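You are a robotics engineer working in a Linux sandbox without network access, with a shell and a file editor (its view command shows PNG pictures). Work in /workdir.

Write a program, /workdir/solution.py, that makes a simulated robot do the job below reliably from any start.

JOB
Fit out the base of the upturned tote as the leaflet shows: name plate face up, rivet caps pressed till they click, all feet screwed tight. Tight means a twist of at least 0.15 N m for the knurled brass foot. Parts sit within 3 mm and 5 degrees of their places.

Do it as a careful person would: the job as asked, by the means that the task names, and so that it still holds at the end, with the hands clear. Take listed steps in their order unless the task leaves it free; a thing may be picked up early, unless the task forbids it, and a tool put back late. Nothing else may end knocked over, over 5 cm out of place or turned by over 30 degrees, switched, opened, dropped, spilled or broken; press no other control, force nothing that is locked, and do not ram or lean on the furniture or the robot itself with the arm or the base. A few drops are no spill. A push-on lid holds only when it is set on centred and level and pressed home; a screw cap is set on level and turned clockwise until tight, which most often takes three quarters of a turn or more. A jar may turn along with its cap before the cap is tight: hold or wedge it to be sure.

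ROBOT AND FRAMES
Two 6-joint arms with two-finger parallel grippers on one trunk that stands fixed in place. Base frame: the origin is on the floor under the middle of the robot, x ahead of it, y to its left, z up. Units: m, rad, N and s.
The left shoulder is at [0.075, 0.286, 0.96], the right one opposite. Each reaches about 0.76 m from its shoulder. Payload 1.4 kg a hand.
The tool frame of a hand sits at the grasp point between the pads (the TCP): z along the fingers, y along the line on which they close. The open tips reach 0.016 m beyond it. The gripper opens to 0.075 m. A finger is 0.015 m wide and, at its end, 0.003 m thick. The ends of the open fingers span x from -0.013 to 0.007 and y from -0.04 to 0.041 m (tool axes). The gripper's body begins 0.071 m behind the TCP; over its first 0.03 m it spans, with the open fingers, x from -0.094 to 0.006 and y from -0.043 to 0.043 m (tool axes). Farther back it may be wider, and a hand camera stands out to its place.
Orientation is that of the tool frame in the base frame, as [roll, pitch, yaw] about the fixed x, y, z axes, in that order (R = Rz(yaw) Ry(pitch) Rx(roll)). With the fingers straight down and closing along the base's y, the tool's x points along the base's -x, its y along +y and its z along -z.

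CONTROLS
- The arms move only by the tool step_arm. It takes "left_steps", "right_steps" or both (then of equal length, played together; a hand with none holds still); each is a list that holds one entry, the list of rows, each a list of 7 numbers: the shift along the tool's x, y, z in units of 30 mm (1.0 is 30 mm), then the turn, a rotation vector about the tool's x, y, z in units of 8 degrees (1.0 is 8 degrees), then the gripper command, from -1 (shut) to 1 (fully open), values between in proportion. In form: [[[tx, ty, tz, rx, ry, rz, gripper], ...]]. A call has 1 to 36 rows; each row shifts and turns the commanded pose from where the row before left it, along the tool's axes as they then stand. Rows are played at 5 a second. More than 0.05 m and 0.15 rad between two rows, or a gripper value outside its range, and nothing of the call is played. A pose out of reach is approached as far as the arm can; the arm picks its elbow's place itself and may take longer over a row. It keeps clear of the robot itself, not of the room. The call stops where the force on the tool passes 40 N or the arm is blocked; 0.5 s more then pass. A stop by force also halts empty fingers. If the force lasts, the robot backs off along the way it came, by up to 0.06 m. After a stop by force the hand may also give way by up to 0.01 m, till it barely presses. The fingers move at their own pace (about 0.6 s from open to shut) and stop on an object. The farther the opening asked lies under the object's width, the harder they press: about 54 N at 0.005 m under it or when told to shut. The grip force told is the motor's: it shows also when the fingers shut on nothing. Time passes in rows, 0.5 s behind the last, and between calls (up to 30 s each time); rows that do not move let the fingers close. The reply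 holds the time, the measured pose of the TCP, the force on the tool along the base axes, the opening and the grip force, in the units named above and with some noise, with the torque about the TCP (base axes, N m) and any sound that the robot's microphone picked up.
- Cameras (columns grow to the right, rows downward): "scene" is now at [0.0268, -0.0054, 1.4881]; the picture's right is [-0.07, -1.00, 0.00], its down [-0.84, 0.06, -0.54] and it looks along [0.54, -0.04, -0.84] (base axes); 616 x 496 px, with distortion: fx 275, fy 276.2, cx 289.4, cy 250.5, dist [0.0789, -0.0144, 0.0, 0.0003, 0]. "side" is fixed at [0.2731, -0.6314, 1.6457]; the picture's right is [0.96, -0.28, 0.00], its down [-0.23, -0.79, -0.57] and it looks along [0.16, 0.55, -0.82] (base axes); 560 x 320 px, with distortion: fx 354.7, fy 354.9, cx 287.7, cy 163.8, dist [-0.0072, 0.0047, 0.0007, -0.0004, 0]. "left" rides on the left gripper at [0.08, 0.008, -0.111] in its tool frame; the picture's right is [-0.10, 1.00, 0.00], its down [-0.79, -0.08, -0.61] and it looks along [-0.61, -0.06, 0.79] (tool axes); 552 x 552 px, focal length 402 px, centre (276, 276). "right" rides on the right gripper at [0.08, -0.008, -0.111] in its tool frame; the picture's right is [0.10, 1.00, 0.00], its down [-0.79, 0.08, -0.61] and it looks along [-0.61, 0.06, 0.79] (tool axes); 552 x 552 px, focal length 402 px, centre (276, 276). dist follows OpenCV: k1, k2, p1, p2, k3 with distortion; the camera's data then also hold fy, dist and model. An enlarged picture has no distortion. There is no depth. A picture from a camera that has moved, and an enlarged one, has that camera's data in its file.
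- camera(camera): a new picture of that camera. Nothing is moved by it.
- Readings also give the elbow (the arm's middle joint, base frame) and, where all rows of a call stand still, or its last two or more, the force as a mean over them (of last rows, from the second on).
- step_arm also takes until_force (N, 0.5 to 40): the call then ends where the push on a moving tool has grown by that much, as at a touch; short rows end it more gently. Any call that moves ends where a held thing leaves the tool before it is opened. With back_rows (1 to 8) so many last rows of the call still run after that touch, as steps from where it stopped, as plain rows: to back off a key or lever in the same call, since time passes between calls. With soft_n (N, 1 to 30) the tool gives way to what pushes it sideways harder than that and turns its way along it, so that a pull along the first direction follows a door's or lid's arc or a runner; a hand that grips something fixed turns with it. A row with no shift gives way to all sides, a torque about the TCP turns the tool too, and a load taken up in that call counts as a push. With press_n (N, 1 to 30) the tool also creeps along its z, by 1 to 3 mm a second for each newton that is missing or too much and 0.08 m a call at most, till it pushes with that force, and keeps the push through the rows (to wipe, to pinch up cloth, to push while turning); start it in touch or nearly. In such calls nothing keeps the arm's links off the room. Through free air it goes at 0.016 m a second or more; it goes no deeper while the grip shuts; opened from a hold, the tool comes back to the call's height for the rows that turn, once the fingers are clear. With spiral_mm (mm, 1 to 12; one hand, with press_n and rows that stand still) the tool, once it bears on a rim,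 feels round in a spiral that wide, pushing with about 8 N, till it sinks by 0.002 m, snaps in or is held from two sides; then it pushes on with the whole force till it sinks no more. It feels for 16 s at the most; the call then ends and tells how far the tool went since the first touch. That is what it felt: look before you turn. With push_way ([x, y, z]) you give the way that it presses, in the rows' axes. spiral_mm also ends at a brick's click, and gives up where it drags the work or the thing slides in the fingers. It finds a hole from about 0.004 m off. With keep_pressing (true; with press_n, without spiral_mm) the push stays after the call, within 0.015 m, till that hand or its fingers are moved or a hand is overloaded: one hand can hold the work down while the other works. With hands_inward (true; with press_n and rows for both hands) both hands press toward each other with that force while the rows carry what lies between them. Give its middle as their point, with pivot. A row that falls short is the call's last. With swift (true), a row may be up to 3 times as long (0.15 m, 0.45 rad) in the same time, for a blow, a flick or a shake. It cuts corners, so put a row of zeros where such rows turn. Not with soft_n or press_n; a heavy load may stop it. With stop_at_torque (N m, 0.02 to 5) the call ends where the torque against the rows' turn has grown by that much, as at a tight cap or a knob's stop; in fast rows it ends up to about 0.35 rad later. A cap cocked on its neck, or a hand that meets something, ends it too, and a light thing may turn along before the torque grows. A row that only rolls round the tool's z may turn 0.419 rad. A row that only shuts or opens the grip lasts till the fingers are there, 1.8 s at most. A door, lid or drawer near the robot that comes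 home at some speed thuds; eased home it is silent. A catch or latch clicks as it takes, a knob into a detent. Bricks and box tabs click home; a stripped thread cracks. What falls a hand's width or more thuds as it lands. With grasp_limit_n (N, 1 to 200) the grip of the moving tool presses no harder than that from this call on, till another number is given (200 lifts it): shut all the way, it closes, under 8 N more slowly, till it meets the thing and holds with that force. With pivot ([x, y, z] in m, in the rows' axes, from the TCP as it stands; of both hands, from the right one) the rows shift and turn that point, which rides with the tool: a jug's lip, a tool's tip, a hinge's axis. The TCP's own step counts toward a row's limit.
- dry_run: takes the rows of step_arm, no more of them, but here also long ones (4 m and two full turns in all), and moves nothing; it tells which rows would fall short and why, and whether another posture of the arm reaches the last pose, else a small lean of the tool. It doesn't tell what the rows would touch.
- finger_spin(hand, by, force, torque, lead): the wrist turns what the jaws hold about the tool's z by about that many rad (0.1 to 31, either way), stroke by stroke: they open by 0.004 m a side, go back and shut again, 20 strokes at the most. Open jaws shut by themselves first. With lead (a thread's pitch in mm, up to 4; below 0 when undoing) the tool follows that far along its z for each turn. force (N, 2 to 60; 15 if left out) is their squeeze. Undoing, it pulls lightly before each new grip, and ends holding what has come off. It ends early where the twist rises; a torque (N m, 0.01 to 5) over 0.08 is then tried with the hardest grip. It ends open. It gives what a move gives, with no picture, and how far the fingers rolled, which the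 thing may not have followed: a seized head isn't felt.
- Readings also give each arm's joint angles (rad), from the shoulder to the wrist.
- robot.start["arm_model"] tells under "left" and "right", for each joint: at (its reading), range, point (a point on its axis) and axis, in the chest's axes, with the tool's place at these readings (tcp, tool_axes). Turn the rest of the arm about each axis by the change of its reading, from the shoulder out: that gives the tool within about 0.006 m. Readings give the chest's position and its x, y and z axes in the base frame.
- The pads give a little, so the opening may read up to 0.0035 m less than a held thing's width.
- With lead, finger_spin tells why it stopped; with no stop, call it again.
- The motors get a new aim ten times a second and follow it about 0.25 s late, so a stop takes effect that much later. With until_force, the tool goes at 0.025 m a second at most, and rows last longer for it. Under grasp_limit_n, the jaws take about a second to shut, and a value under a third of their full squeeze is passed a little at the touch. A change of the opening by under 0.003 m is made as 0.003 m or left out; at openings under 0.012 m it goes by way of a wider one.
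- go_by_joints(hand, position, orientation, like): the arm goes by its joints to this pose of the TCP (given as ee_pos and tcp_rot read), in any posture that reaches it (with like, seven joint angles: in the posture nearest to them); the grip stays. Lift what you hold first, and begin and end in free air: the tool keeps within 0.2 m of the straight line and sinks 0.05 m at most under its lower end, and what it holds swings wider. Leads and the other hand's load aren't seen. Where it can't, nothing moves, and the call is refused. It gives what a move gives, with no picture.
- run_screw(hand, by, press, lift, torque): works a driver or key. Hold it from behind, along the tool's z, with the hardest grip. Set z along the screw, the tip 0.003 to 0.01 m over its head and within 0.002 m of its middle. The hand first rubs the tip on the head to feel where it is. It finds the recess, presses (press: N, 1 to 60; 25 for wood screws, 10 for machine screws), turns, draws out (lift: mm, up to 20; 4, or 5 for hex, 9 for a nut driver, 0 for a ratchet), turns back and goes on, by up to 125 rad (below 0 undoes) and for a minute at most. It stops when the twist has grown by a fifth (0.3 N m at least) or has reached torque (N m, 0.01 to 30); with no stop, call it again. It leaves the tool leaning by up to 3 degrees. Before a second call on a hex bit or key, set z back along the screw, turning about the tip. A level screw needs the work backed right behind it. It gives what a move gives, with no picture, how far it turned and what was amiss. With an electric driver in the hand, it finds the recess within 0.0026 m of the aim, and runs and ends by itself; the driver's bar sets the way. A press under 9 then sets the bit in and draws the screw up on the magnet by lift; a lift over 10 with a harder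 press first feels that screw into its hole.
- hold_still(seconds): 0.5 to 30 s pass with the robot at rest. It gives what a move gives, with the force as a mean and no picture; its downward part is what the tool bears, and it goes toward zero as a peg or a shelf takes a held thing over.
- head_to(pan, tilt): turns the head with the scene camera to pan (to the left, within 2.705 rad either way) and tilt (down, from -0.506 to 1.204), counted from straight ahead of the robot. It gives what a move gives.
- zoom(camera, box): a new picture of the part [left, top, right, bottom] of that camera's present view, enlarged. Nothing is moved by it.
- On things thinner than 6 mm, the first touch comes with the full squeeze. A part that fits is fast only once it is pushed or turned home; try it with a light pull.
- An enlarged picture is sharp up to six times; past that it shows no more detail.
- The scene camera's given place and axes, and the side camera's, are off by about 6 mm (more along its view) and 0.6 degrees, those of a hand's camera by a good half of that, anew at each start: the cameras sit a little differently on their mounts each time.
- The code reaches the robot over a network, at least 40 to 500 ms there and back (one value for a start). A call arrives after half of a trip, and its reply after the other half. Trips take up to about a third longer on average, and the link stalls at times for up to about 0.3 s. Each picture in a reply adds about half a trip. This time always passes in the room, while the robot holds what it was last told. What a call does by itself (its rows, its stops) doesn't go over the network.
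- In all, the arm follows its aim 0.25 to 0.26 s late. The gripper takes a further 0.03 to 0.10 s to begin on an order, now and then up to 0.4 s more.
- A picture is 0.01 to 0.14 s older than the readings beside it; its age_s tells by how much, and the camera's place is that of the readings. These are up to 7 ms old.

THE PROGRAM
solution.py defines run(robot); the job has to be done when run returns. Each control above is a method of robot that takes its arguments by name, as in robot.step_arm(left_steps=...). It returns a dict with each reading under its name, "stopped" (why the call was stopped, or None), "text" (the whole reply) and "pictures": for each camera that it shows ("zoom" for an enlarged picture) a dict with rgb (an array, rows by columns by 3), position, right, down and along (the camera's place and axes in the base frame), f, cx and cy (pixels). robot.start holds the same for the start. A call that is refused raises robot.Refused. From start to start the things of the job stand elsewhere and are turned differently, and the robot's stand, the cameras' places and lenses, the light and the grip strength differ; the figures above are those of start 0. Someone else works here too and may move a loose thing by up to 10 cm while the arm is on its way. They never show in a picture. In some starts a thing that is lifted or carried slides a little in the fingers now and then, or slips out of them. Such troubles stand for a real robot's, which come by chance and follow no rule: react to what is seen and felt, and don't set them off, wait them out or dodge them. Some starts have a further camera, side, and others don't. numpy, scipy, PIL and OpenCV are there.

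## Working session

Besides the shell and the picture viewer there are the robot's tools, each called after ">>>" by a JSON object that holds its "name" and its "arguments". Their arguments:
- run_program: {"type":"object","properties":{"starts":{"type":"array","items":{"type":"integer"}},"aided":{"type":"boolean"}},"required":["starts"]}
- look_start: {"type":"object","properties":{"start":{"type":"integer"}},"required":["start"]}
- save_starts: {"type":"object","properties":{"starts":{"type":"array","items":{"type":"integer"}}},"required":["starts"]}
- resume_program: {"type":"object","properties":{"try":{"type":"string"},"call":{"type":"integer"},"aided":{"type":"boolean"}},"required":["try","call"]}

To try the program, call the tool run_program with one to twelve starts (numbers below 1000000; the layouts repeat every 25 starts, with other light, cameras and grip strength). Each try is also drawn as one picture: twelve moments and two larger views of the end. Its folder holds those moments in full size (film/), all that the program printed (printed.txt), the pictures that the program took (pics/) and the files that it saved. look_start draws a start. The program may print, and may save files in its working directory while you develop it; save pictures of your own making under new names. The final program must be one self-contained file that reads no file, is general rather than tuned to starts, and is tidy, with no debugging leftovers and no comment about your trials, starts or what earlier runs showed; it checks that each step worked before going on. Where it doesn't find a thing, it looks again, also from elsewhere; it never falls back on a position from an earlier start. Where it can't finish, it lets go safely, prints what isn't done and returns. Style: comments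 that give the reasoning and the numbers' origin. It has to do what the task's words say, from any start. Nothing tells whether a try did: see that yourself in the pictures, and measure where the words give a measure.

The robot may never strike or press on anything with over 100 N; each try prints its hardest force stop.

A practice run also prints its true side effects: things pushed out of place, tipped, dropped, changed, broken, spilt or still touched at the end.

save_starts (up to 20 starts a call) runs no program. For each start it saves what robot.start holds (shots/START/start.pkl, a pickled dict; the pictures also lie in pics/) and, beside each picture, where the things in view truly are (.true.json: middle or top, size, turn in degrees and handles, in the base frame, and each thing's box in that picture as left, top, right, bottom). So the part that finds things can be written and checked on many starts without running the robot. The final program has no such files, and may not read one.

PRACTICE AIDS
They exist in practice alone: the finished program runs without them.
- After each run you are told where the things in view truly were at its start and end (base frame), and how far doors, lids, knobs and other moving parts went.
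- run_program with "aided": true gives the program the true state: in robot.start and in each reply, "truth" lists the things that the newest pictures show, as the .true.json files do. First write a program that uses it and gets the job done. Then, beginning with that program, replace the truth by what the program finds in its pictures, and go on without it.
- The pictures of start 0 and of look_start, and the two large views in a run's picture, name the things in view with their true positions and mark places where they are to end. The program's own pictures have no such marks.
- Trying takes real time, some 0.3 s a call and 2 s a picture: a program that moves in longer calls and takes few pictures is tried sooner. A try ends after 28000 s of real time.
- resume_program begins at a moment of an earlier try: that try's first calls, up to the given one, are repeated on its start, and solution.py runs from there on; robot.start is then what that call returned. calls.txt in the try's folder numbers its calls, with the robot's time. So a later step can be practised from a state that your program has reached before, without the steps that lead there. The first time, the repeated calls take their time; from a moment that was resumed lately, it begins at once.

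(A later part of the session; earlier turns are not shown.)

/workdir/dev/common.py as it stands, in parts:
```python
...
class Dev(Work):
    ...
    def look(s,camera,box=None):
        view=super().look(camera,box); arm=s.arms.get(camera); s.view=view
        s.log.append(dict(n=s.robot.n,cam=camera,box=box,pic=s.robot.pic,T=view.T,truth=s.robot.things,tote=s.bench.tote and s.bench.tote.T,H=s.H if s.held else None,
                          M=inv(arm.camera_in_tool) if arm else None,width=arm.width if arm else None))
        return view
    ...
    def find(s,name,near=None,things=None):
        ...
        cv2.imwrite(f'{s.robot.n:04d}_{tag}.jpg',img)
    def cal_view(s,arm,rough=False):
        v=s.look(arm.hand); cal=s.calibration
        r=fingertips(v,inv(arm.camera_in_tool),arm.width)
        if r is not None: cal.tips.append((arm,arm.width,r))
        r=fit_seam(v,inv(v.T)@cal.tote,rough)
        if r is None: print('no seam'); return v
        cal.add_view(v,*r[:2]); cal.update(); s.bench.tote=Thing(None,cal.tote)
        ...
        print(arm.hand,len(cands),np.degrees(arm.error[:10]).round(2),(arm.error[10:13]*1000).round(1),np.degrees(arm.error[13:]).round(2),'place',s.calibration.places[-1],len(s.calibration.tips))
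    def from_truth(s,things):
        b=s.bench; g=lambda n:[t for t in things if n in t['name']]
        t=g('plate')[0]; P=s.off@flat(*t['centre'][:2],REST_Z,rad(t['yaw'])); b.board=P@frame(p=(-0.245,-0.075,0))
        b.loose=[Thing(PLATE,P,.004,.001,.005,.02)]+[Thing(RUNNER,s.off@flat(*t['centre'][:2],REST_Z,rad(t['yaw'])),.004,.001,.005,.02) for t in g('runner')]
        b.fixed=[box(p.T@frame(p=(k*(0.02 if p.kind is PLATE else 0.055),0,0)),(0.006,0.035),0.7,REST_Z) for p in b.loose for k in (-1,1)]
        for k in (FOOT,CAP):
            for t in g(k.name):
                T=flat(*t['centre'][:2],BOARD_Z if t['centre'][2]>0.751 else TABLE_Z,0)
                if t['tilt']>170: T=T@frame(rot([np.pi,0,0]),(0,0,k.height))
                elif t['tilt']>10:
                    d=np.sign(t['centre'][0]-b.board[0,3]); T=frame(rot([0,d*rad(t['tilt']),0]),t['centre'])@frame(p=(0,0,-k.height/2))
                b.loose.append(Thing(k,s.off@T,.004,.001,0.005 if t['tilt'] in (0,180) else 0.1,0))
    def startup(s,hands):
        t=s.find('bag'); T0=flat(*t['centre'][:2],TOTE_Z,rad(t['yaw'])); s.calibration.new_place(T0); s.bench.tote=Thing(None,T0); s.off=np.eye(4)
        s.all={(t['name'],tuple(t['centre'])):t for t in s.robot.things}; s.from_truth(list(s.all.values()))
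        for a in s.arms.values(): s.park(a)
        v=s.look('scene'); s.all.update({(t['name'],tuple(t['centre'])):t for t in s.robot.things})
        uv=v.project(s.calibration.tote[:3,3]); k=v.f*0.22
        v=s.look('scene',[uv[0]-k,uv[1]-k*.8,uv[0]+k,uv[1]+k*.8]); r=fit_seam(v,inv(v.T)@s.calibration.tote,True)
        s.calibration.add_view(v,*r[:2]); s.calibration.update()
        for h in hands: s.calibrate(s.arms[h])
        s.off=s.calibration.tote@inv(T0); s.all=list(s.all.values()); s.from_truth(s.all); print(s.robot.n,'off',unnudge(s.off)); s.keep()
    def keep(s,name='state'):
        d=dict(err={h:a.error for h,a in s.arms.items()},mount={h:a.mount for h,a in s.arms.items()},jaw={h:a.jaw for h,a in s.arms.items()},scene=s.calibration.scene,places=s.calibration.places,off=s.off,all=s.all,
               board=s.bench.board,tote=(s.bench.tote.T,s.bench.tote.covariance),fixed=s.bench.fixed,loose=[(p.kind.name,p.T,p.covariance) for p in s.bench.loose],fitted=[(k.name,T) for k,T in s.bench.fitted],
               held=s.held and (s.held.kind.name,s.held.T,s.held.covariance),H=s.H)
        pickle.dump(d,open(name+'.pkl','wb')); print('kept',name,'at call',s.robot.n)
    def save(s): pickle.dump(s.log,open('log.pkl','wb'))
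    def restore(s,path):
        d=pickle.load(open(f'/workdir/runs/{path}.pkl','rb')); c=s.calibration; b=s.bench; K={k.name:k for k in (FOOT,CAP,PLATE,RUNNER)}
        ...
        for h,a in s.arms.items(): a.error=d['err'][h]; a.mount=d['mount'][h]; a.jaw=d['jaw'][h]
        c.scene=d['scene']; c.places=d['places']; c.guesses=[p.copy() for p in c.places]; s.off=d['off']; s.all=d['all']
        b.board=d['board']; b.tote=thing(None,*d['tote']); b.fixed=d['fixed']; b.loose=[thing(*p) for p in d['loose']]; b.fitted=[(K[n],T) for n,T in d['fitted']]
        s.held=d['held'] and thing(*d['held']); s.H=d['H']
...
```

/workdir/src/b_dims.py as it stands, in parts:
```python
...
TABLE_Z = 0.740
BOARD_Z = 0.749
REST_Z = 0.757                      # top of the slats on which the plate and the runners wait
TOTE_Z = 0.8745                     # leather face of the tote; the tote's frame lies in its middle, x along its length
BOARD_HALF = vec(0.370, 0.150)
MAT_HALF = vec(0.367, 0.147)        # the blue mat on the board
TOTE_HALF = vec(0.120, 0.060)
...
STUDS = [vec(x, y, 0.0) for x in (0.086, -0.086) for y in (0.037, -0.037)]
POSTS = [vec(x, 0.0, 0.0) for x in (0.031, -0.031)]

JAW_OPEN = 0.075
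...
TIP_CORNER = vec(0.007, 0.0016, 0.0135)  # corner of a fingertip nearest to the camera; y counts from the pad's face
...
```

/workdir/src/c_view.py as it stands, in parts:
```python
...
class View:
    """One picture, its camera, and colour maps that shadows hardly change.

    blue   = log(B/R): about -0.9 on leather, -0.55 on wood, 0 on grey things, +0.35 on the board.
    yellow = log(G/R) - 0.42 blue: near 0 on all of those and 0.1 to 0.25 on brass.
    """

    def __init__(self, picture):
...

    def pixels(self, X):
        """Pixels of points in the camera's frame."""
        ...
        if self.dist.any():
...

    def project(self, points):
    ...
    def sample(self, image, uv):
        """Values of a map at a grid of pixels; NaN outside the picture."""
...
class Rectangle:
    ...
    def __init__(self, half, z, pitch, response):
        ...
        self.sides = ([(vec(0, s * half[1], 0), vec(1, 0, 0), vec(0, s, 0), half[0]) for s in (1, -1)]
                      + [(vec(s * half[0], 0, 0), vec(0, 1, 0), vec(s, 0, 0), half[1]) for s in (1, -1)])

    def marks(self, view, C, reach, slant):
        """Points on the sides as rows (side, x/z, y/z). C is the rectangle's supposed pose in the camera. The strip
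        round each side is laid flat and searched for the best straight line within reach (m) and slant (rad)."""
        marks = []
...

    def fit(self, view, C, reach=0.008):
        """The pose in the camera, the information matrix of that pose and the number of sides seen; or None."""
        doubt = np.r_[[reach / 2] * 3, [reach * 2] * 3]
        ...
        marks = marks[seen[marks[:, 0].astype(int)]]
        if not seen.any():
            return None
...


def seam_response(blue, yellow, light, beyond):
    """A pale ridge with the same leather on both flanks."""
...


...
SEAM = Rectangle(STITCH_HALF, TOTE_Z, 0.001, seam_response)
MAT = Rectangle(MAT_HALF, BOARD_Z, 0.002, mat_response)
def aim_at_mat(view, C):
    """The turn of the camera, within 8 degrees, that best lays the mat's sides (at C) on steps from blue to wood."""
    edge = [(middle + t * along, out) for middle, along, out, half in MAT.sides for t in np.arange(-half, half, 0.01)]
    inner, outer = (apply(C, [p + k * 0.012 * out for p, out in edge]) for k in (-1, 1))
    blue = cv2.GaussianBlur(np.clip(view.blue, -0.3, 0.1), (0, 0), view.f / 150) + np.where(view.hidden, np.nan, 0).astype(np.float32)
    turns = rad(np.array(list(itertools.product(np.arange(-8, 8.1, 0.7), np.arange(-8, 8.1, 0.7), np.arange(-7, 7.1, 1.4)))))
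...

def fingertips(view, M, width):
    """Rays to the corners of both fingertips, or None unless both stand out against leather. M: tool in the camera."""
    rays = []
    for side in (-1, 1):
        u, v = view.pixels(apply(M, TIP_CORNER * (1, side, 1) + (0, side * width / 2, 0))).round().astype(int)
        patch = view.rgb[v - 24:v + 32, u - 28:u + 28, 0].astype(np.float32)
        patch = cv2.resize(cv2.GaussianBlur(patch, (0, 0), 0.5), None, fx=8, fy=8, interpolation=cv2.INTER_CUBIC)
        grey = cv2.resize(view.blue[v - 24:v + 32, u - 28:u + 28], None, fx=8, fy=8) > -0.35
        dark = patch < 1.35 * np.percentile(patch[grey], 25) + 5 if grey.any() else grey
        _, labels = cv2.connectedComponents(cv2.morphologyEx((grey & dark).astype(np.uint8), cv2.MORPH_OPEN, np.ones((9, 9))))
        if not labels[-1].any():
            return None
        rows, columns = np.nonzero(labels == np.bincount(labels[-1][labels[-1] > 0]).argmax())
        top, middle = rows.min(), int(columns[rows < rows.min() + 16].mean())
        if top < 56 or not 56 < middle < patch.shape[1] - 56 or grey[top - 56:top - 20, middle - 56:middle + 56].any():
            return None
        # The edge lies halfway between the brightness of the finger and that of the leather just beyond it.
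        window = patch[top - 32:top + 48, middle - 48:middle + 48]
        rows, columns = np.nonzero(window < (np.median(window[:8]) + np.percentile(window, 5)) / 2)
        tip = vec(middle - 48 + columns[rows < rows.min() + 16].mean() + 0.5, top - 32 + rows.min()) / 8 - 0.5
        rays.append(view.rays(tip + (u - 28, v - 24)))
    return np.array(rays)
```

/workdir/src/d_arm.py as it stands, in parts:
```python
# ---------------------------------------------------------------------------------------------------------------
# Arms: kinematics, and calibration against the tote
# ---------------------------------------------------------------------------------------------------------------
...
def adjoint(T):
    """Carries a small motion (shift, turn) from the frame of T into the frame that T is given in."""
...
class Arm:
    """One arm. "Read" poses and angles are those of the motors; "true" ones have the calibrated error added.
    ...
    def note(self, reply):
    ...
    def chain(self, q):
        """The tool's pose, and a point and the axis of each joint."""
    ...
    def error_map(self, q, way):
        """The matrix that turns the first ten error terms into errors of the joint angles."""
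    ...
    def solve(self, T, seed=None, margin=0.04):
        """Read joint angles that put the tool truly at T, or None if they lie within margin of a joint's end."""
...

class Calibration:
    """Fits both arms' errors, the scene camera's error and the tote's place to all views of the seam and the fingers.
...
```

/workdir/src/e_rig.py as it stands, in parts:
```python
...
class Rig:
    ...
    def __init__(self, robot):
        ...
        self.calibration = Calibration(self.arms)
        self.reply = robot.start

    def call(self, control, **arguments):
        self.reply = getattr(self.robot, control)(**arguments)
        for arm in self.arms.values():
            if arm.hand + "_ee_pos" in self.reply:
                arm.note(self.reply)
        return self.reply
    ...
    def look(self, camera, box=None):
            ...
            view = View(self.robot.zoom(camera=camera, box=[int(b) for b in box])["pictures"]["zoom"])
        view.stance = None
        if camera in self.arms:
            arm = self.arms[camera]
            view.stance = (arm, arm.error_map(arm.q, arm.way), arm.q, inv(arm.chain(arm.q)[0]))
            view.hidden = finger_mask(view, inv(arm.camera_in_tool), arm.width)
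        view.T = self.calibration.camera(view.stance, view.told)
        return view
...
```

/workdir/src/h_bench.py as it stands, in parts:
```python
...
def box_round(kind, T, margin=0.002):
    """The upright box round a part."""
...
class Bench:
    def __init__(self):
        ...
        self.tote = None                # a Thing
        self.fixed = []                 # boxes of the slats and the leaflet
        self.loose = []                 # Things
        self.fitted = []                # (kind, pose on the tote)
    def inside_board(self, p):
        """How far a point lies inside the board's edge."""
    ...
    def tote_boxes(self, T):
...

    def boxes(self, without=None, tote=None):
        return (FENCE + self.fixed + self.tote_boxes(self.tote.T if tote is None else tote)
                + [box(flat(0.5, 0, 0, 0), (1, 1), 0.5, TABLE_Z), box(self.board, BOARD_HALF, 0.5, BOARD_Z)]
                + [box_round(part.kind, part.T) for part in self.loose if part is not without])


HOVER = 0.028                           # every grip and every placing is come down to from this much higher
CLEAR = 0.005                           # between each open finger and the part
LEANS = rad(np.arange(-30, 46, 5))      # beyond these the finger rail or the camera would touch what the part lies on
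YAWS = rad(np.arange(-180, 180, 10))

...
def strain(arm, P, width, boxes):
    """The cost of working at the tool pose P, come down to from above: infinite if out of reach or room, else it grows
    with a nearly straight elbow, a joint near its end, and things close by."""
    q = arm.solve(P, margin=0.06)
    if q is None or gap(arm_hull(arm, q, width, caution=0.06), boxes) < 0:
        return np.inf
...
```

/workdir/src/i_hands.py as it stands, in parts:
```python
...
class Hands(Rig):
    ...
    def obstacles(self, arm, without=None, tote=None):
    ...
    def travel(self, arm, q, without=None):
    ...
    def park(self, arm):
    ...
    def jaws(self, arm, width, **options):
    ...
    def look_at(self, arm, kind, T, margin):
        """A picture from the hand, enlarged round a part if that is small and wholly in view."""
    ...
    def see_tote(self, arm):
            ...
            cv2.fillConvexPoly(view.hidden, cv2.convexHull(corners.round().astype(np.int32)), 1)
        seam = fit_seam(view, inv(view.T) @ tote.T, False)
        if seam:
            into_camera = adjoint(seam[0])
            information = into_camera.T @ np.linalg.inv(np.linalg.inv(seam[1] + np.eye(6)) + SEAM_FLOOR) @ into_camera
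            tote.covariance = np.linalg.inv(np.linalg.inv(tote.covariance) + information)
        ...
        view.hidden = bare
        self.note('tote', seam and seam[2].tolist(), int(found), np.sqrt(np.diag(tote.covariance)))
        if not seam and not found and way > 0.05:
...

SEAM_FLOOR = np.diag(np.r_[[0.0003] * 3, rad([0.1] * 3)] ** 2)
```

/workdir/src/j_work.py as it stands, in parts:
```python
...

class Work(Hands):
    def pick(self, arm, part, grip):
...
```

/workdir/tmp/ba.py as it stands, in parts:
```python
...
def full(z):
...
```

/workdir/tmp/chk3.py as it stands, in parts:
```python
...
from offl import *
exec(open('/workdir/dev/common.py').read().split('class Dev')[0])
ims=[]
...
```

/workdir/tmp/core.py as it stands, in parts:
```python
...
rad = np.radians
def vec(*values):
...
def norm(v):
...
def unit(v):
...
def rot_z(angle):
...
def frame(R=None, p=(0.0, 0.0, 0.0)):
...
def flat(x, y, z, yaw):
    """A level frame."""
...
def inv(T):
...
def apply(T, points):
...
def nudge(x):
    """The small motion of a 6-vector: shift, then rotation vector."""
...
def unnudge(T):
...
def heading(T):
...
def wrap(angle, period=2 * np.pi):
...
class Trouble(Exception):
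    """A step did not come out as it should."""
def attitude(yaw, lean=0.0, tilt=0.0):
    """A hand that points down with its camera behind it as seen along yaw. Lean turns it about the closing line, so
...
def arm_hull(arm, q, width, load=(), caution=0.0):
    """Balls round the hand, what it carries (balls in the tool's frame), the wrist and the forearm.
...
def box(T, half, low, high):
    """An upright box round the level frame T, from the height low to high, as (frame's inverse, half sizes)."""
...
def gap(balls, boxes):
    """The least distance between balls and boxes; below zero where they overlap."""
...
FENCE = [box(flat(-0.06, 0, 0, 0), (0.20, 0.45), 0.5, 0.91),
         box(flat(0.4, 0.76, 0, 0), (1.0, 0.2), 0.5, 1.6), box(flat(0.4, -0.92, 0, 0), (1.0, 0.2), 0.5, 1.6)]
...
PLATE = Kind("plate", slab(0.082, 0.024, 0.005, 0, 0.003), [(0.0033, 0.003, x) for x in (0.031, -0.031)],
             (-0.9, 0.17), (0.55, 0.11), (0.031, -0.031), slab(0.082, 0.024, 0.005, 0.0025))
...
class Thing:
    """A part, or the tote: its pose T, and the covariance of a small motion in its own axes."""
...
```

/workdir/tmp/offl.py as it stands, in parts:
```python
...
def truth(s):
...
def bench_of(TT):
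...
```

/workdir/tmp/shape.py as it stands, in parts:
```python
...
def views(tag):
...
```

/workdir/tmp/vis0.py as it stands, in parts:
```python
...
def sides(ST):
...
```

```bash
cd /workdir && python3 - <<'EOF'
p='src/c_view.py'; s=open(p).read()
s=s.replace('''    def fit(self, view, C, reach=0.008):
        """The pose in the camera, the information matrix of that pose and the number of sides seen; or None."""''','''    def information(self, marks, C, f):
        """The information matrix of the pose C, for a small motion in the camera's axes. A mark is good to 0.2 px, but
        a whole view to no better than 0.3 mm and 0.1 degrees, which is what the calibration leaves unexplained."""
        errors = self.errors(marks, C, f)
        J = np.array([self.errors(marks, nudge(d * 1e-6) @ C, f) - errors for d in np.eye(6)]).T / 1e-6 / 0.2
        return np.linalg.inv(np.linalg.inv(J.T @ J + np.eye(6)) + np.diag(np.r_[[0.0003] * 3, rad([0.1] * 3)] ** 2))

    def fit(self, view, C, reach=0.008):
        """The pose in the camera, its information matrix and the number of sides seen; or None."""''')
a=s.index("        if not seen.any():"); b=s.index("def seam_response")
s=s[:a]+'''        return (C, self.information(marks, C, view.f), int(seen.sum())) if seen.any() else None


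'''+s[b:]
s=s.replace('''    def pixels(self, X):''','''    def balance(self, cast):
        """Takes out the camera's colour cast."""
        self.blue, self.yellow = self.blue - np.float32(cast[0]), self.yellow - np.float32(cast[1])

    def pixels(self, X):''')
s=s.replace("about -0.9 on leather, -0.55 on wood, 0 on grey things, +0.35 on the board.","about -0.8 on leather, -0.5 on wood, 0 on grey things, +0.25 on the mat.")
a=s.index('def fingertips(')
s=s[:a]+'''def fingertips(view, M, width):
    """Rays to the corners of both fingertips, or None unless both stand dark against plain wood or leather."""
    rays = []
    for side in (-1, 1):
        u, v = view.pixels(apply(M, TIP_CORNER * (1, side, 1) + (0, side * width / 2, 0))).round().astype(int)
        patch = view.rgb[v - 28:v + 36, u - 30:u + 30, 0].astype(np.float32)
        patch = cv2.resize(cv2.GaussianBlur(patch, (0, 0), 0.5), None, fx=8, fy=8, interpolation=cv2.INTER_CUBIC)
        finger, ground = np.percentile(patch, (4, 60))
        dark = cv2.morphologyEx((patch < (finger + ground) / 2).astype(np.uint8), cv2.MORPH_OPEN, np.ones((9, 9)))
        _, labels = cv2.connectedComponents(dark)
        if ground < 1.7 * finger or not labels[-1].any():
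            return None
        rows, columns = np.nonzero(labels == np.bincount(labels[-1][labels[-1] > 0]).argmax())
        top, middle = rows.min(), int(columns[rows < rows.min() + 16].mean())
        if top < 56 or not 56 < middle < patch.shape[1] - 56 or top > len(patch) - 56 or (rows < top + 24).sum() > 1400:
            return None
        beyond = patch[top - 56:top - 20, middle - 56:middle + 56]
        if beyond.min() < 0.75 * beyond.max() or view.blue[v - 28 + (top - 36) // 8, u - 30 + middle // 8] > -0.25:
            return None
        # The edge lies halfway between the brightness of the finger and that of the ground just beyond it.
        window = patch[top - 32:top + 48, middle - 48:middle + 48]
        rows, columns = np.nonzero(window < (np.median(beyond) + np.percentile(window, 5)) / 2)
        tip = vec(middle - 48 + columns[rows < rows.min() + 16].mean() + 0.5, top - 32 + rows.min()) / 8 - 0.5
        rays.append(view.rays(tip + (u - 30, v - 28)))
    return np.array(rays)


def best_rectangles(view, image, z, half, pitch, count=1):
    """(contrast, pose) of the level rectangles at the height z that stand out most in a map against a rim round them."""
    middle, reach = vec(0.45, -0.07, z), 0.62
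    grid = np.stack(np.meshgrid(*[np.arange(-reach, reach, pitch)] * 2, [0.0]), -1)[:, :, 0]
    level = np.nan_to_num(view.sample(image, view.project(middle + grid)))
    inner, outer = (tuple(int(n) for n in np.round((half + rim) / pitch) * 2 + 1) for rim in (0, 0.005 + 0.2 * half[1]))
    centre, best, yaws = (reach / pitch,) * 2, np.full(level.shape, -np.inf), np.zeros(level.shape)
    for yaw in np.arange(-180, 0, 2):
        turn = cv2.getRotationMatrix2D(centre, float(yaw), 1)
        within, around = (cv2.boxFilter(cv2.warpAffine(level, turn, level.shape), -1, size, normalize=False)
                          for size in (inner, outer))
        contrast = within / np.prod(inner) - (around - within) / (np.prod(outer) - np.prod(inner))
        contrast = cv2.warpAffine(contrast, turn, level.shape, flags=cv2.WARP_INVERSE_MAP)
        yaws, best = np.where(contrast > best, rad(yaw), yaws), np.maximum(contrast, best)
    found = []
    for _ in range(count):
        at = np.unravel_index(best.argmax(), best.shape)
        found.append((best[at], flat(*(middle + grid[at]), yaws[at])))
        best[(np.abs(apply(inv(found[-1][1]), middle + grid)[..., :2]) < 1.6 * half).all(-1)] = -np.inf
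    return found
'''
open(p,'w').write(s)

p='src/d_arm.py'; s=open(p).read()
s=s.replace("calibration against the tote","calibration against the bench")
a=s.index('class Calibration:')
s=s[:a]+'''def stance_at(arm, q, way=0.0):
    """What the error of a hand's camera depends on."""
    return arm, arm.error_map(q, way), q


class Calibration:
    """Fits both arms' errors, the scene camera's error and the places of the mat and the tote to all views of them and
    of the fingertips. Both are level rectangles of known size, so a view of either gives the camera's pose against it.

    The unknowns, in order: 16 for each arm, 6 for the scene camera, and x, y and yaw for the mat and for the tote.
    """
    TARGETS = (MAT, SEAM)
    SPREAD = np.r_[Arm.SPREAD, Arm.SPREAD, 0.005, 0.005, 0.012, rad([0.5] * 3), [0.05, 0.05, 0.2] * 2]
    COLUMNS = {"left": slice(0, 16), "right": slice(16, 32)}

    def __init__(self, arms):
        self.arms = arms
        self.scene = np.zeros(6)
        self.places = np.zeros((2, 3))
        self.covariance = np.diag(self.SPREAD ** 2)
        self.views = []
        self.tips = []

    def place(self, i):
        x, y, yaw = self.places[i]
        return flat(x, y, self.TARGETS[i].z, yaw)

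    def camera(self, view):
        """The true pose of a picture's camera."""
        if view.stance is None:
            return view.told @ nudge(self.scene)
        arm, B, q = view.stance
        return arm.chain(q + B @ arm.error[:10])[0] @ inv(arm.chain(q)[0]) @ view.told @ nudge(arm.error[10:])

    @staticmethod
    def sensitivity(stance, camera):
        """How a hand's camera moves, in its own axes, with each of the arm's error terms."""
        arm, B, q = stance
        _, points, axes = arm.chain(q + B @ arm.error[:10])
        return np.c_[adjoint(inv(camera)) @ np.vstack([np.cross(points, axes).T, axes.T]) @ B, np.eye(6)]

    def measure(self, view, *reaches):
        """Finds the mat and the seam in a picture, each within its reach of where it should be (0: not at all)."""
        view.T, view.fits = self.camera(view), []
        for i, reach in enumerate(reaches):
            C = inv(view.T) @ self.place(i)
            fit = reach and self.TARGETS[i].fit(view, aim_at_mat(view, C) @ C if reach > 0.02 else C, reach)
            if fit:
                view.fits.append((i, *fit))
        if view not in self.views:
            self.views.append(view)

    def update(self):
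        """Three Gauss-Newton rounds. A view that fits badly counts for little."""
        prior = np.r_[Arm.PRIOR, Arm.PRIOR, np.zeros(6), self.places.ravel()]
        z = np.r_[self.arms["left"].error, self.arms["right"].error, self.scene, self.places.ravel()]
        for slack in (400, 100, 25):
            rows, misses = [], []
            for view in self.views:
                view.T = self.camera(view)
                for i, C, information, _ in view.fits:
                    x, y, _ = self.places[i]
                    J = np.zeros((6, len(z)))
                    J[:, 38 + 3 * i:41 + 3 * i] = adjoint(inv(view.T)) @ np.array(
                        [[1, 0, 0, 0, 0, 0], [0, 1, 0, 0, 0, 0], [y, -x, 0, 0, 0, 1]], float).T
                    if view.stance is None:
                        J[:, 32:38] = -np.eye(6)
                    else:
                        J[:, self.COLUMNS[view.stance[0].hand]] = -self.sensitivity(view.stance, view.T)
                    weight = np.linalg.cholesky(information).T
                    rows.append(weight @ J)
                    misses.append(weight @ unnudge(inv(view.T) @ self.place(i) @ inv(C)))
            for arm, width, rays in self.tips:
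                for side, ray in zip((-1, 1), rays):
                    X = apply(inv(arm.camera_in_tool), TIP_CORNER * (1, side, 1) + (0, side * width / 2, 0))
                    across = np.c_[np.eye(2), -ray[:2]] / 0.00015
                    J = np.zeros((2, len(z)))
                    J[:, self.COLUMNS[arm.hand]][:, 10:] = across @ np.c_[-np.eye(3), np.cross(X, np.eye(3)).T]
                    rows.append(J)
                    misses.append(across @ X)
            self.misfits = [norm(miss) for miss in misses]
            trust = [1 / np.sqrt(1 + misfit ** 2 / slack) for misfit in self.misfits]
            J = np.vstack([np.diag(1 / self.SPREAD)] + [t * row for t, row in zip(trust, rows)])
            miss = np.concatenate([(z - prior) / self.SPREAD] + [t * miss for t, miss in zip(trust, misses)])
            self.covariance = np.linalg.inv(J.T @ J)
            z = z - self.covariance @ J.T @ miss
            for hand, columns in self.COLUMNS.items():
                self.arms[hand].error = z[columns]
            self.scene, self.places = z[32:38], z[38:].reshape(2, 3)
'''
open(p,'w').write(s)

p='src/e_rig.py'; s=open(p).read()
s=s.replace("""        self.reply = robot.start
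""","""        self.casts = {}                 # each camera's colour cast, once it has seen the mat
        self.reply = robot.start
        self.snapped = False            # set by the sound of a cap going home
""")
s=s.replace("""        self.reply = getattr(self.robot, control)(**arguments)
""","""        self.reply = getattr(self.robot, control)(**arguments)
        sounds = "".join(self.reply["text"].lower().split("heard")[1:])
        self.snapped = self.snapped or "snap" in sounds or "click" in sounds
""")
s=s.replace("""        view.stance = None
        if camera""","""        view.balance(self.casts.get(camera, (0, 0)))
        view.stance = None
        if camera""")
s=s.replace("view.stance = (arm, arm.error_map(arm.q, arm.way), arm.q, inv(arm.chain(arm.q)[0]))","view.stance = stance_at(arm, arm.q, arm.way)")
s=s.replace("view.T = self.calibration.camera(view.stance, view.told)","view.T = self.calibration.camera(view)")
open(p,'w').write(s)

p='src/i_hands.py'; s=open(p).read()
s=s.replace("seam = fit_seam(view, inv(view.T) @ tote.T, False)","seam = SEAM.fit(view, inv(view.T) @ tote.T)")
s=s.replace("information = into_camera.T @ np.linalg.inv(np.linalg.inv(seam[1] + np.eye(6)) + SEAM_FLOOR) @ into_camera","information = into_camera.T @ seam[1] @ into_camera")
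s=s.replace("seam and seam[2].tolist()","seam and seam[2]")
s=s[:s.index("\n\nSEAM_FLOOR =")]
open(p,'w').write(s)

p='src/h_bench.py'; s=open(p).read()
s=s.replace("        self.fixed = []                 # boxes of the slats and the leaflet\n","")
a=s.index("    def boxes(self"); b=s.index("HOVER = ")
s=s[:a]+'''    def boxes(self, without=None, tote=None):
        if self.tote is None:           # till the bench has been seen, nothing on it is taken to be higher than the tote
            return FENCE + [box(flat(0.5, 0, 0, 0), (1, 1), 0.5, TOTE_Z + 0.02)]
        return (FENCE + self.tote_boxes(self.tote.T if tote is None else tote)
                + [box(flat(0.5, 0, 0, 0), (1, 1), 0.5, TABLE_Z), box(self.board, BOARD_HALF, 0.5, BOARD_Z)]
                + [box(self.board @ frame(p=(x, y, 0)), half, 0.7, top) for x, y, half, top in FIXTURES]
                + [box_round(part.kind, part.T) for part in self.loose if part is not without])


'''+s[b:]
s=s.replace("    q = arm.solve(P, margin=0.06)\n    if q is None or gap(arm_hull(arm, q, width, caution=0.06), boxes) < 0:","    q = arm.solve(P, margin=0.06)\n    if q is None or gap(arm_hull(arm, q, width, caution=0.06) + (0, 0, 0.0015, 0), boxes) < 0:")
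s=s.replace('''    with a nearly straight elbow, a joint near its end, and things close by."""''','''    with a nearly straight elbow, a joint near its end, and things close by. The fingertips may brush what is below."""''')
open(p,'w').write(s)

p='src/b_dims.py'; s=open(p).read()
s=s.replace("POSTS = [","""# In the board's frame (x along it to the robot's right): the four slats, and the room behind it that the leaflet takes.
FIXTURES = ([(0.245 + x, 0.075, (0.006, 0.022), REST_Z) for x in (-0.02, 0.02)]
            + [(-0.255 + x, 0.045, (0.006, 0.068), REST_Z) for x in (-0.055, 0.055)] + [(0, 0.45, (0.6, 0.2), 1.03)])
POSTS = [""")
l=s.split('\n'); i=[k for k,x in enumerate(l) if x.startswith('POSTS')][0]; x=l.pop(i); l.insert(i-3,x); s='\n'.join(l)
open(p,'w').write(s)
EOF
cat > src/i_survey.py <<'EOF'


# ---------------------------------------------------------------------------------------------------------------
# Finding the bench, and calibrating on it
# ---------------------------------------------------------------------------------------------------------------
def corners_of(T, half):
    return apply(T, [(x * half[0], y * half[1], 0) for x in (-1, 1) for y in (-1, 1)])


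class Survey(Hands):
    def enlarge(self, whole, points):
        """An enlarged picture from the scene camera round some points. Whole is its plain picture."""
        uv, size = whole.project(points), vec(*whole.light.shape[::-1])
        return self.look("scene", [*np.clip(uv.min(0), 0, size - 20), *np.clip(uv.max(0), 20, size)])

    def learn_cast(self, camera, view):
        """The mat's colour, against what it is without a cast."""
        grid = np.stack(np.meshgrid(np.arange(-0.33, 0.33, 0.01), np.arange(-0.12, 0.12, 0.01), [0.0]), -1)[:, :, 0]
        uv = view.project(apply(self.calibration.place(0), grid))
        blue, yellow, hidden = (view.sample(image.astype(np.float32), uv) for image in (view.blue, view.yellow, view.hidden))
        shown = hidden == 0
        if camera not in self.casts and shown.sum() > 100:
            mat = shown & (blue > np.percentile(blue[shown], 85) - 0.12)
            self.casts[camera] = np.median(blue[mat]) - 0.25, np.median(yellow[mat]) - 0.04
            view.balance(self.casts[camera])

    def take_places(self):
        self.bench.board, self.bench.tote = self.calibration.place(0), Thing(None, self.calibration.place(1))

    def find_bench(self):
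        """Finds the mat and the tote with the scene camera: first as patches of colour, then by their edges."""
        calibration = self.calibration
        for arm in self.arms.values():
            self.park(arm)
        for pan, tilt in ((-0.1, 1.0), (0.1, 1.1), (-0.25, 0.9)):
            self.call("head_to", pan=pan, tilt=tilt)
            whole = self.look("scene")
            _, mat = best_rectangles(whole, np.clip(whole.blue, -0.4, 0.1), BOARD_Z, MAT_HALF, 0.004)[0]
            calibration.places[0] = mat[0, 3], mat[1, 3], heading(mat)
            self.learn_cast("scene", whole)
            # The leather's patch takes in the tote's upper band, and so is centred 11 mm under the face.
            _, tote = best_rectangles(whole, np.clip(-whole.blue, 0.55, 0.8), TOTE_Z - 0.011, TOTE_HALF + 0.003, 0.003)[0]
            calibration.places[1] = tote[0, 3], tote[1, 3], heading(tote)
            calibration.views = []
            calibration.measure(self.enlarge(whole, corners_of(mat, MAT_HALF + 0.03)), 0.02, 0)
            calibration.measure(self.enlarge(whole, corners_of(tote, TOTE_HALF + 0.03)), 0, 0.012)
            self.note("bench", [(fit[0], fit[3]) for view in calibration.views for fit in view.fits], calibration.places.copy())
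            if all(view.fits and view.fits[0][3] >= 3 for view in calibration.views):
                calibration.update()
                return self.take_places()
        raise Trouble("the board or the tote cannot be found")

    def viewpoints(self, arm):
        """Stances well clear of everything, each with what its views of the mat and the seam would tell of the arm."""
        template, boxes, tote = self.look(arm.hand), self.obstacles(arm), self.bench.tote.T
        shown = 1 - template.hidden.astype(np.float32)
        draw, options = np.random.default_rng(0).uniform, []
        for _ in range(700):
            radius, inward, z, yaw, lean = draw((0.18, -0.3, 0.83, -1.6, -0.45), (0.56, 1.1, 1.06, 1.6, 0.6))
            azimuth = -np.sign(arm.base[1]) * inward
            P = frame(attitude(azimuth + yaw, lean), (*(arm.base[:2] + radius * rot_z(azimuth)[:2, 0]), z))
            q = arm.solve(P, margin=0.15)
            if q is None or gap(arm_hull(arm, q, JAW_OPEN), boxes) < 0.05:
                continue
            camera = P @ arm.camera_in_tool
            eye, J, told = camera[:3, 3], Calibration.sensitivity(stance_at(arm, q), camera), []

            def on_tote(points, z):
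                through = eye + (points - eye) * (z - eye[2]) / np.minimum(points[:, 2:] - eye[2], -1e-3)
                return (np.abs(apply(inv(tote), through)[:, :2]) < TOTE_HALF + 0.01).all(1)

            for i, target in enumerate(Calibration.TARGETS):
                points = apply(self.calibration.place(i), target.points[:, 1:])
                X = apply(inv(camera), points)
                seen = template.sample(shown, template.pixels(X)[None])[0] > 0.5
                seen &= eye[2] - points[:, 2] > 0.5 * np.linalg.norm(X, axis=1)
                if target is MAT:
                    seen &= ~(on_tote(points, 0.8) | on_tote(points, TOTE_Z))
                marks = np.c_[target.points[:, 0], X[:, :2] / X[:, 2:]][seen]
                told.append(J.T @ target.information(marks, inv(camera) @ self.calibration.place(i), template.f) @ J)
            tips = apply(P, [TIP_CORNER + (0, y, 0) for y in (-0.05, 0.05)])
            ground = eye + (tips - eye) * (eye[2] - TABLE_Z) / np.maximum(eye[2] - tips[:, 2:], 1e-3)
            on_wood = [self.bench.inside_board(p) < -0.02 and 0.25 < p[0] < 0.7 and -0.6 < p[1] < 0.4 for p in ground]
            if (on_tote(tips, TOTE_Z) | on_wood).all():
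                told[1] += np.diag([0] * 10 + [1e7] * 3 + [0] * 3)      # the fingertips will show, to 0.3 mm
            options.append((q, told[0], told[0] + told[1]))
        return options

    def calibrate(self, arm):
        """Looks from eight stances or more, each time from the one that tells most. The first three go by the mat alone,
        since the tote has a second seam 2 cm under the first, which an arm that is 5 degrees off would mistake for it."""
        calibration, options = self.calibration, self.viewpoints(arm)
        columns = calibration.COLUMNS[arm.hand]
        self.jaws(arm, JAW_OPEN)
        for k in range(14):
            doubt = calibration.covariance[columns, columns]
            gains = [np.linalg.slogdet(np.eye(16) + doubt @ option[1 if k < 3 else 2])[1] for option in options]
            try:
                self.travel(arm, options.pop(int(np.argmax(gains)))[0])
            except Trouble:
                continue
            self.call("hold_still", seconds=0.5)
            view = self.look(arm.hand)
            self.learn_cast(arm.hand, view)
            rays = fingertips(view, inv(arm.camera_in_tool), arm.width)
            if rays is not None:
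                calibration.tips.append((arm, arm.width, rays))
            calibration.measure(view, *((0.025, 0) if k < 3 else (0.02, 0.01)))
            calibration.update()
            self.note("view", k, [(fit[0], fit[3]) for fit in view.fits], rays is not None, round(max(gains), 1))
            if k >= 7 and any(tip[0] is arm for tip in calibration.tips):
                break
        for reach in (0.008, 0.004):
            for view in calibration.views:
                calibration.measure(view, reach * 1.5, reach)
            calibration.update()
        self.take_places()
EOF
python3 - <<'EOF'
p='/workdir/src/c_view.py'; s=open(p).read()
s=s.replace("""half[1]) for s in (1, -1)])

    def marks""","""half[1]) for s in (1, -1)])
        self.points = np.array([(side, *(middle + t * along)) for side, (middle, along, _, length) in enumerate(self.sides)
                                for t in np.arange(-length, length, 6 * pitch)])

    def marks""")
s=s.replace("""    edge = [(middle + t * along, out) for middle, along, out, half in MAT.sides for t in np.arange(-half, half, 0.01)]
    inner, outer = (apply(C, [p + k * 0.012 * out for p, out in edge]) for k in (-1, 1))
""","""    inner, outer = (apply(C, [p + by * MAT.sides[int(side)][2] for side, *p in MAT.points]) for by in (-0.012, 0.012))
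""")
open(p,'w').write(s)
p='/workdir/src/j_work.py'; s=open(p).read()
s=s.replace("class Work(Hands):","class Work(Survey):")
open(p,'w').write(s)
p='/workdir/dev/common.py'; s=open(p).read()
a=s.index("    def cal_view("); b=s.index("    def from_truth(")
s=s[:a]+s[b:]
s=s.replace("P=s.off@flat(*t['centre'][:2],REST_Z,rad(t['yaw'])); b.board=P@frame(p=(-0.245,-0.075,0))","P=s.off@flat(*t['centre'][:2],REST_Z,rad(t['yaw']))")
s=s.replace("        b.fixed=[box(p.T@frame(p=(k*(0.02 if p.kind is PLATE else 0.055),0,0)),(0.006,0.035),0.7,REST_Z) for p in b.loose for k in (-1,1)]\n","")
a=s.index("    def startup("); b=s.index("    def keep(")
s=s[:a]+'''    def startup(s,hands):
        s.all={(t['name'],tuple(t['centre'])):t for t in s.robot.things}
        s.find_bench()
        for h in hands:
            a=s.arms[h]; s.calibrate(a)
            print(h,np.degrees(a.error[:10]).round(2),(a.error[10:13]*1000).round(1),np.degrees(a.error[13:]).round(2),'places',s.calibration.places.ravel(),np.round(s.calibration.misfits,1))
        for l in s.log: s.all.update({(t['name'],tuple(t['centre'])):t for t in l['truth']})
        s.all=list(s.all.values())
        if s.all:
            t=s.find('bag',None,s.all); T=s.bench.tote.T; T0=flat(*t['centre'][:2],TOTE_Z,heading(T)+wrap(rad(t['yaw'])-heading(T),np.pi))
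            s.off=T@inv(T0); s.from_truth(s.all); print(s.robot.n,'off',T[:3,3]-T0[:3,3],heading(s.off))
        s.keep(); pickle.dump(s.calibration,open('cal.pkl','wb')) if 0 else 0
'''+s[b:]
s=s.replace("fixed=s.bench.fixed,","casts=s.casts,").replace("b.fixed=d['fixed']; ","s.casts=d['casts']; ").replace("c.guesses=[p.copy() for p in c.places]; ","")
s=s.replace("M=inv(arm.camera_in_tool) if arm else None,","M=inv(arm.camera_in_tool) if arm else None,q=arm and arm.q,way=arm and arm.way,cast=s.casts.get(camera),")
s=s.replace("    def save(s): pickle.dump(s.log,open('log.pkl','wb'))","    def save(s): pickle.dump(s.log,open('log.pkl','wb')); pickle.dump({k:v for k,v in s.robot.start.items()},open('start.pkl','wb'))")
open(p,'w').write(s)
EOF
cat > dev/t12.py <<'EOF'
def run(robot):
    s=Dev(robot)
    try:
        t0=time.process_time(); s.startup(['left','right']); print('cpu',time.process_time()-t0); b=s.bench
        s.park(s.arms['right']); whole=s.look('scene')
        for x in (0.30,0.58):
            for y in (-0.39,-0.07,0.25): s.enlarge(whole,corners_of(flat(x,y,BOARD_Z,0),(0.16,0.18)))
        print('tiles end',s.robot.n)
        for p in b.loose:
            best=[]
            for a in s.arms.values():
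                B=s.obstacles(a)
                for yaw in rad(np.arange(-180,180,20)):
                    for lean in rad([-15,0,15,30]):
                        R=attitude(yaw,lean); cam=frame(R)@a.camera_in_tool; sight=cam[:3,:3]@unit(vec(0,-0.3,1))
                        P=frame(R,p.T[:3,3]-0.22*sight-cam[:3,3]); q=a.solve(P,margin=0.1)
                        if q is not None and gap(arm_hull(a,q,JAW_OPEN),B)>0.015: best.append((abs(sight[2]+0.77)+0.1*abs(q[5])+0.3*max(0,0.9-q[2]),a,q))
            if not best: print('no view',p.kind.name); continue
            _,a,q=min(best,key=lambda e:e[0]); s.travel(a,q); v=s.look(a.hand)
            if p.kind.round: s.look_at(a,p.kind,p.T,0.02)
            s.log[-1]['part']=(p.kind.name,p.T); print(s.robot.n,p.kind.name,a.hand)
    finally: s.save()
EOF
python3 tools/build.py dev/common.py dev/t12.py && cat > tmp/chk6.py <<'EOF'
import sys; sys.path.insert(0,'/workdir/tmp')
from offl import *
for s in range(12):
    d=pickle.load(open(f'shots/{s}/start.pkl','rb')); v=View(d['pictures']['scene']); t0=time.time()
    c,mat=best_rectangles(v,np.clip(v.blue,-0.4,0.1),BOARD_Z,MAT_HALF,0.004)[0]
    c2,tote=best_rectangles(v,np.clip(-v.blue,0.55,0.8),TOTE_Z-0.011,TOTE_HALF+0.003,0.003)[0]
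    b=bench_of(truth(s))
    print(s,round(c,2),(mat[:2,3]-b.board[:2,3])*1000,np.degrees(heading(mat)-heading(b.board)).round(),round(c2,2),(tote[:2,3]-b.tote.T[:2,3])*1000,np.degrees(wrap(heading(tote)-heading(b.tote.T),np.pi)).round(),round(time.time()-t0,1))
EOF
python3 tmp/chk6.py
```

```text
Traceback (most recent call last):
  File "/workdir/tmp/chk6.py", line 7, in <module>
    b=bench_of(truth(s))
  File "/workdir/tmp/offl.py", line 15, in bench_of
    for s in (-1,1): b.fixed.append(box(p.T@frame(p=(s*(0.02 if p.kind is PLATE else 0.055),0,0)),(0.006,0.035),0.7,REST_Z))
                     ^^^^^^^
AttributeError: 'Bench' object has no attribute 'fixed'. Did you mean: 'fitted'?
```

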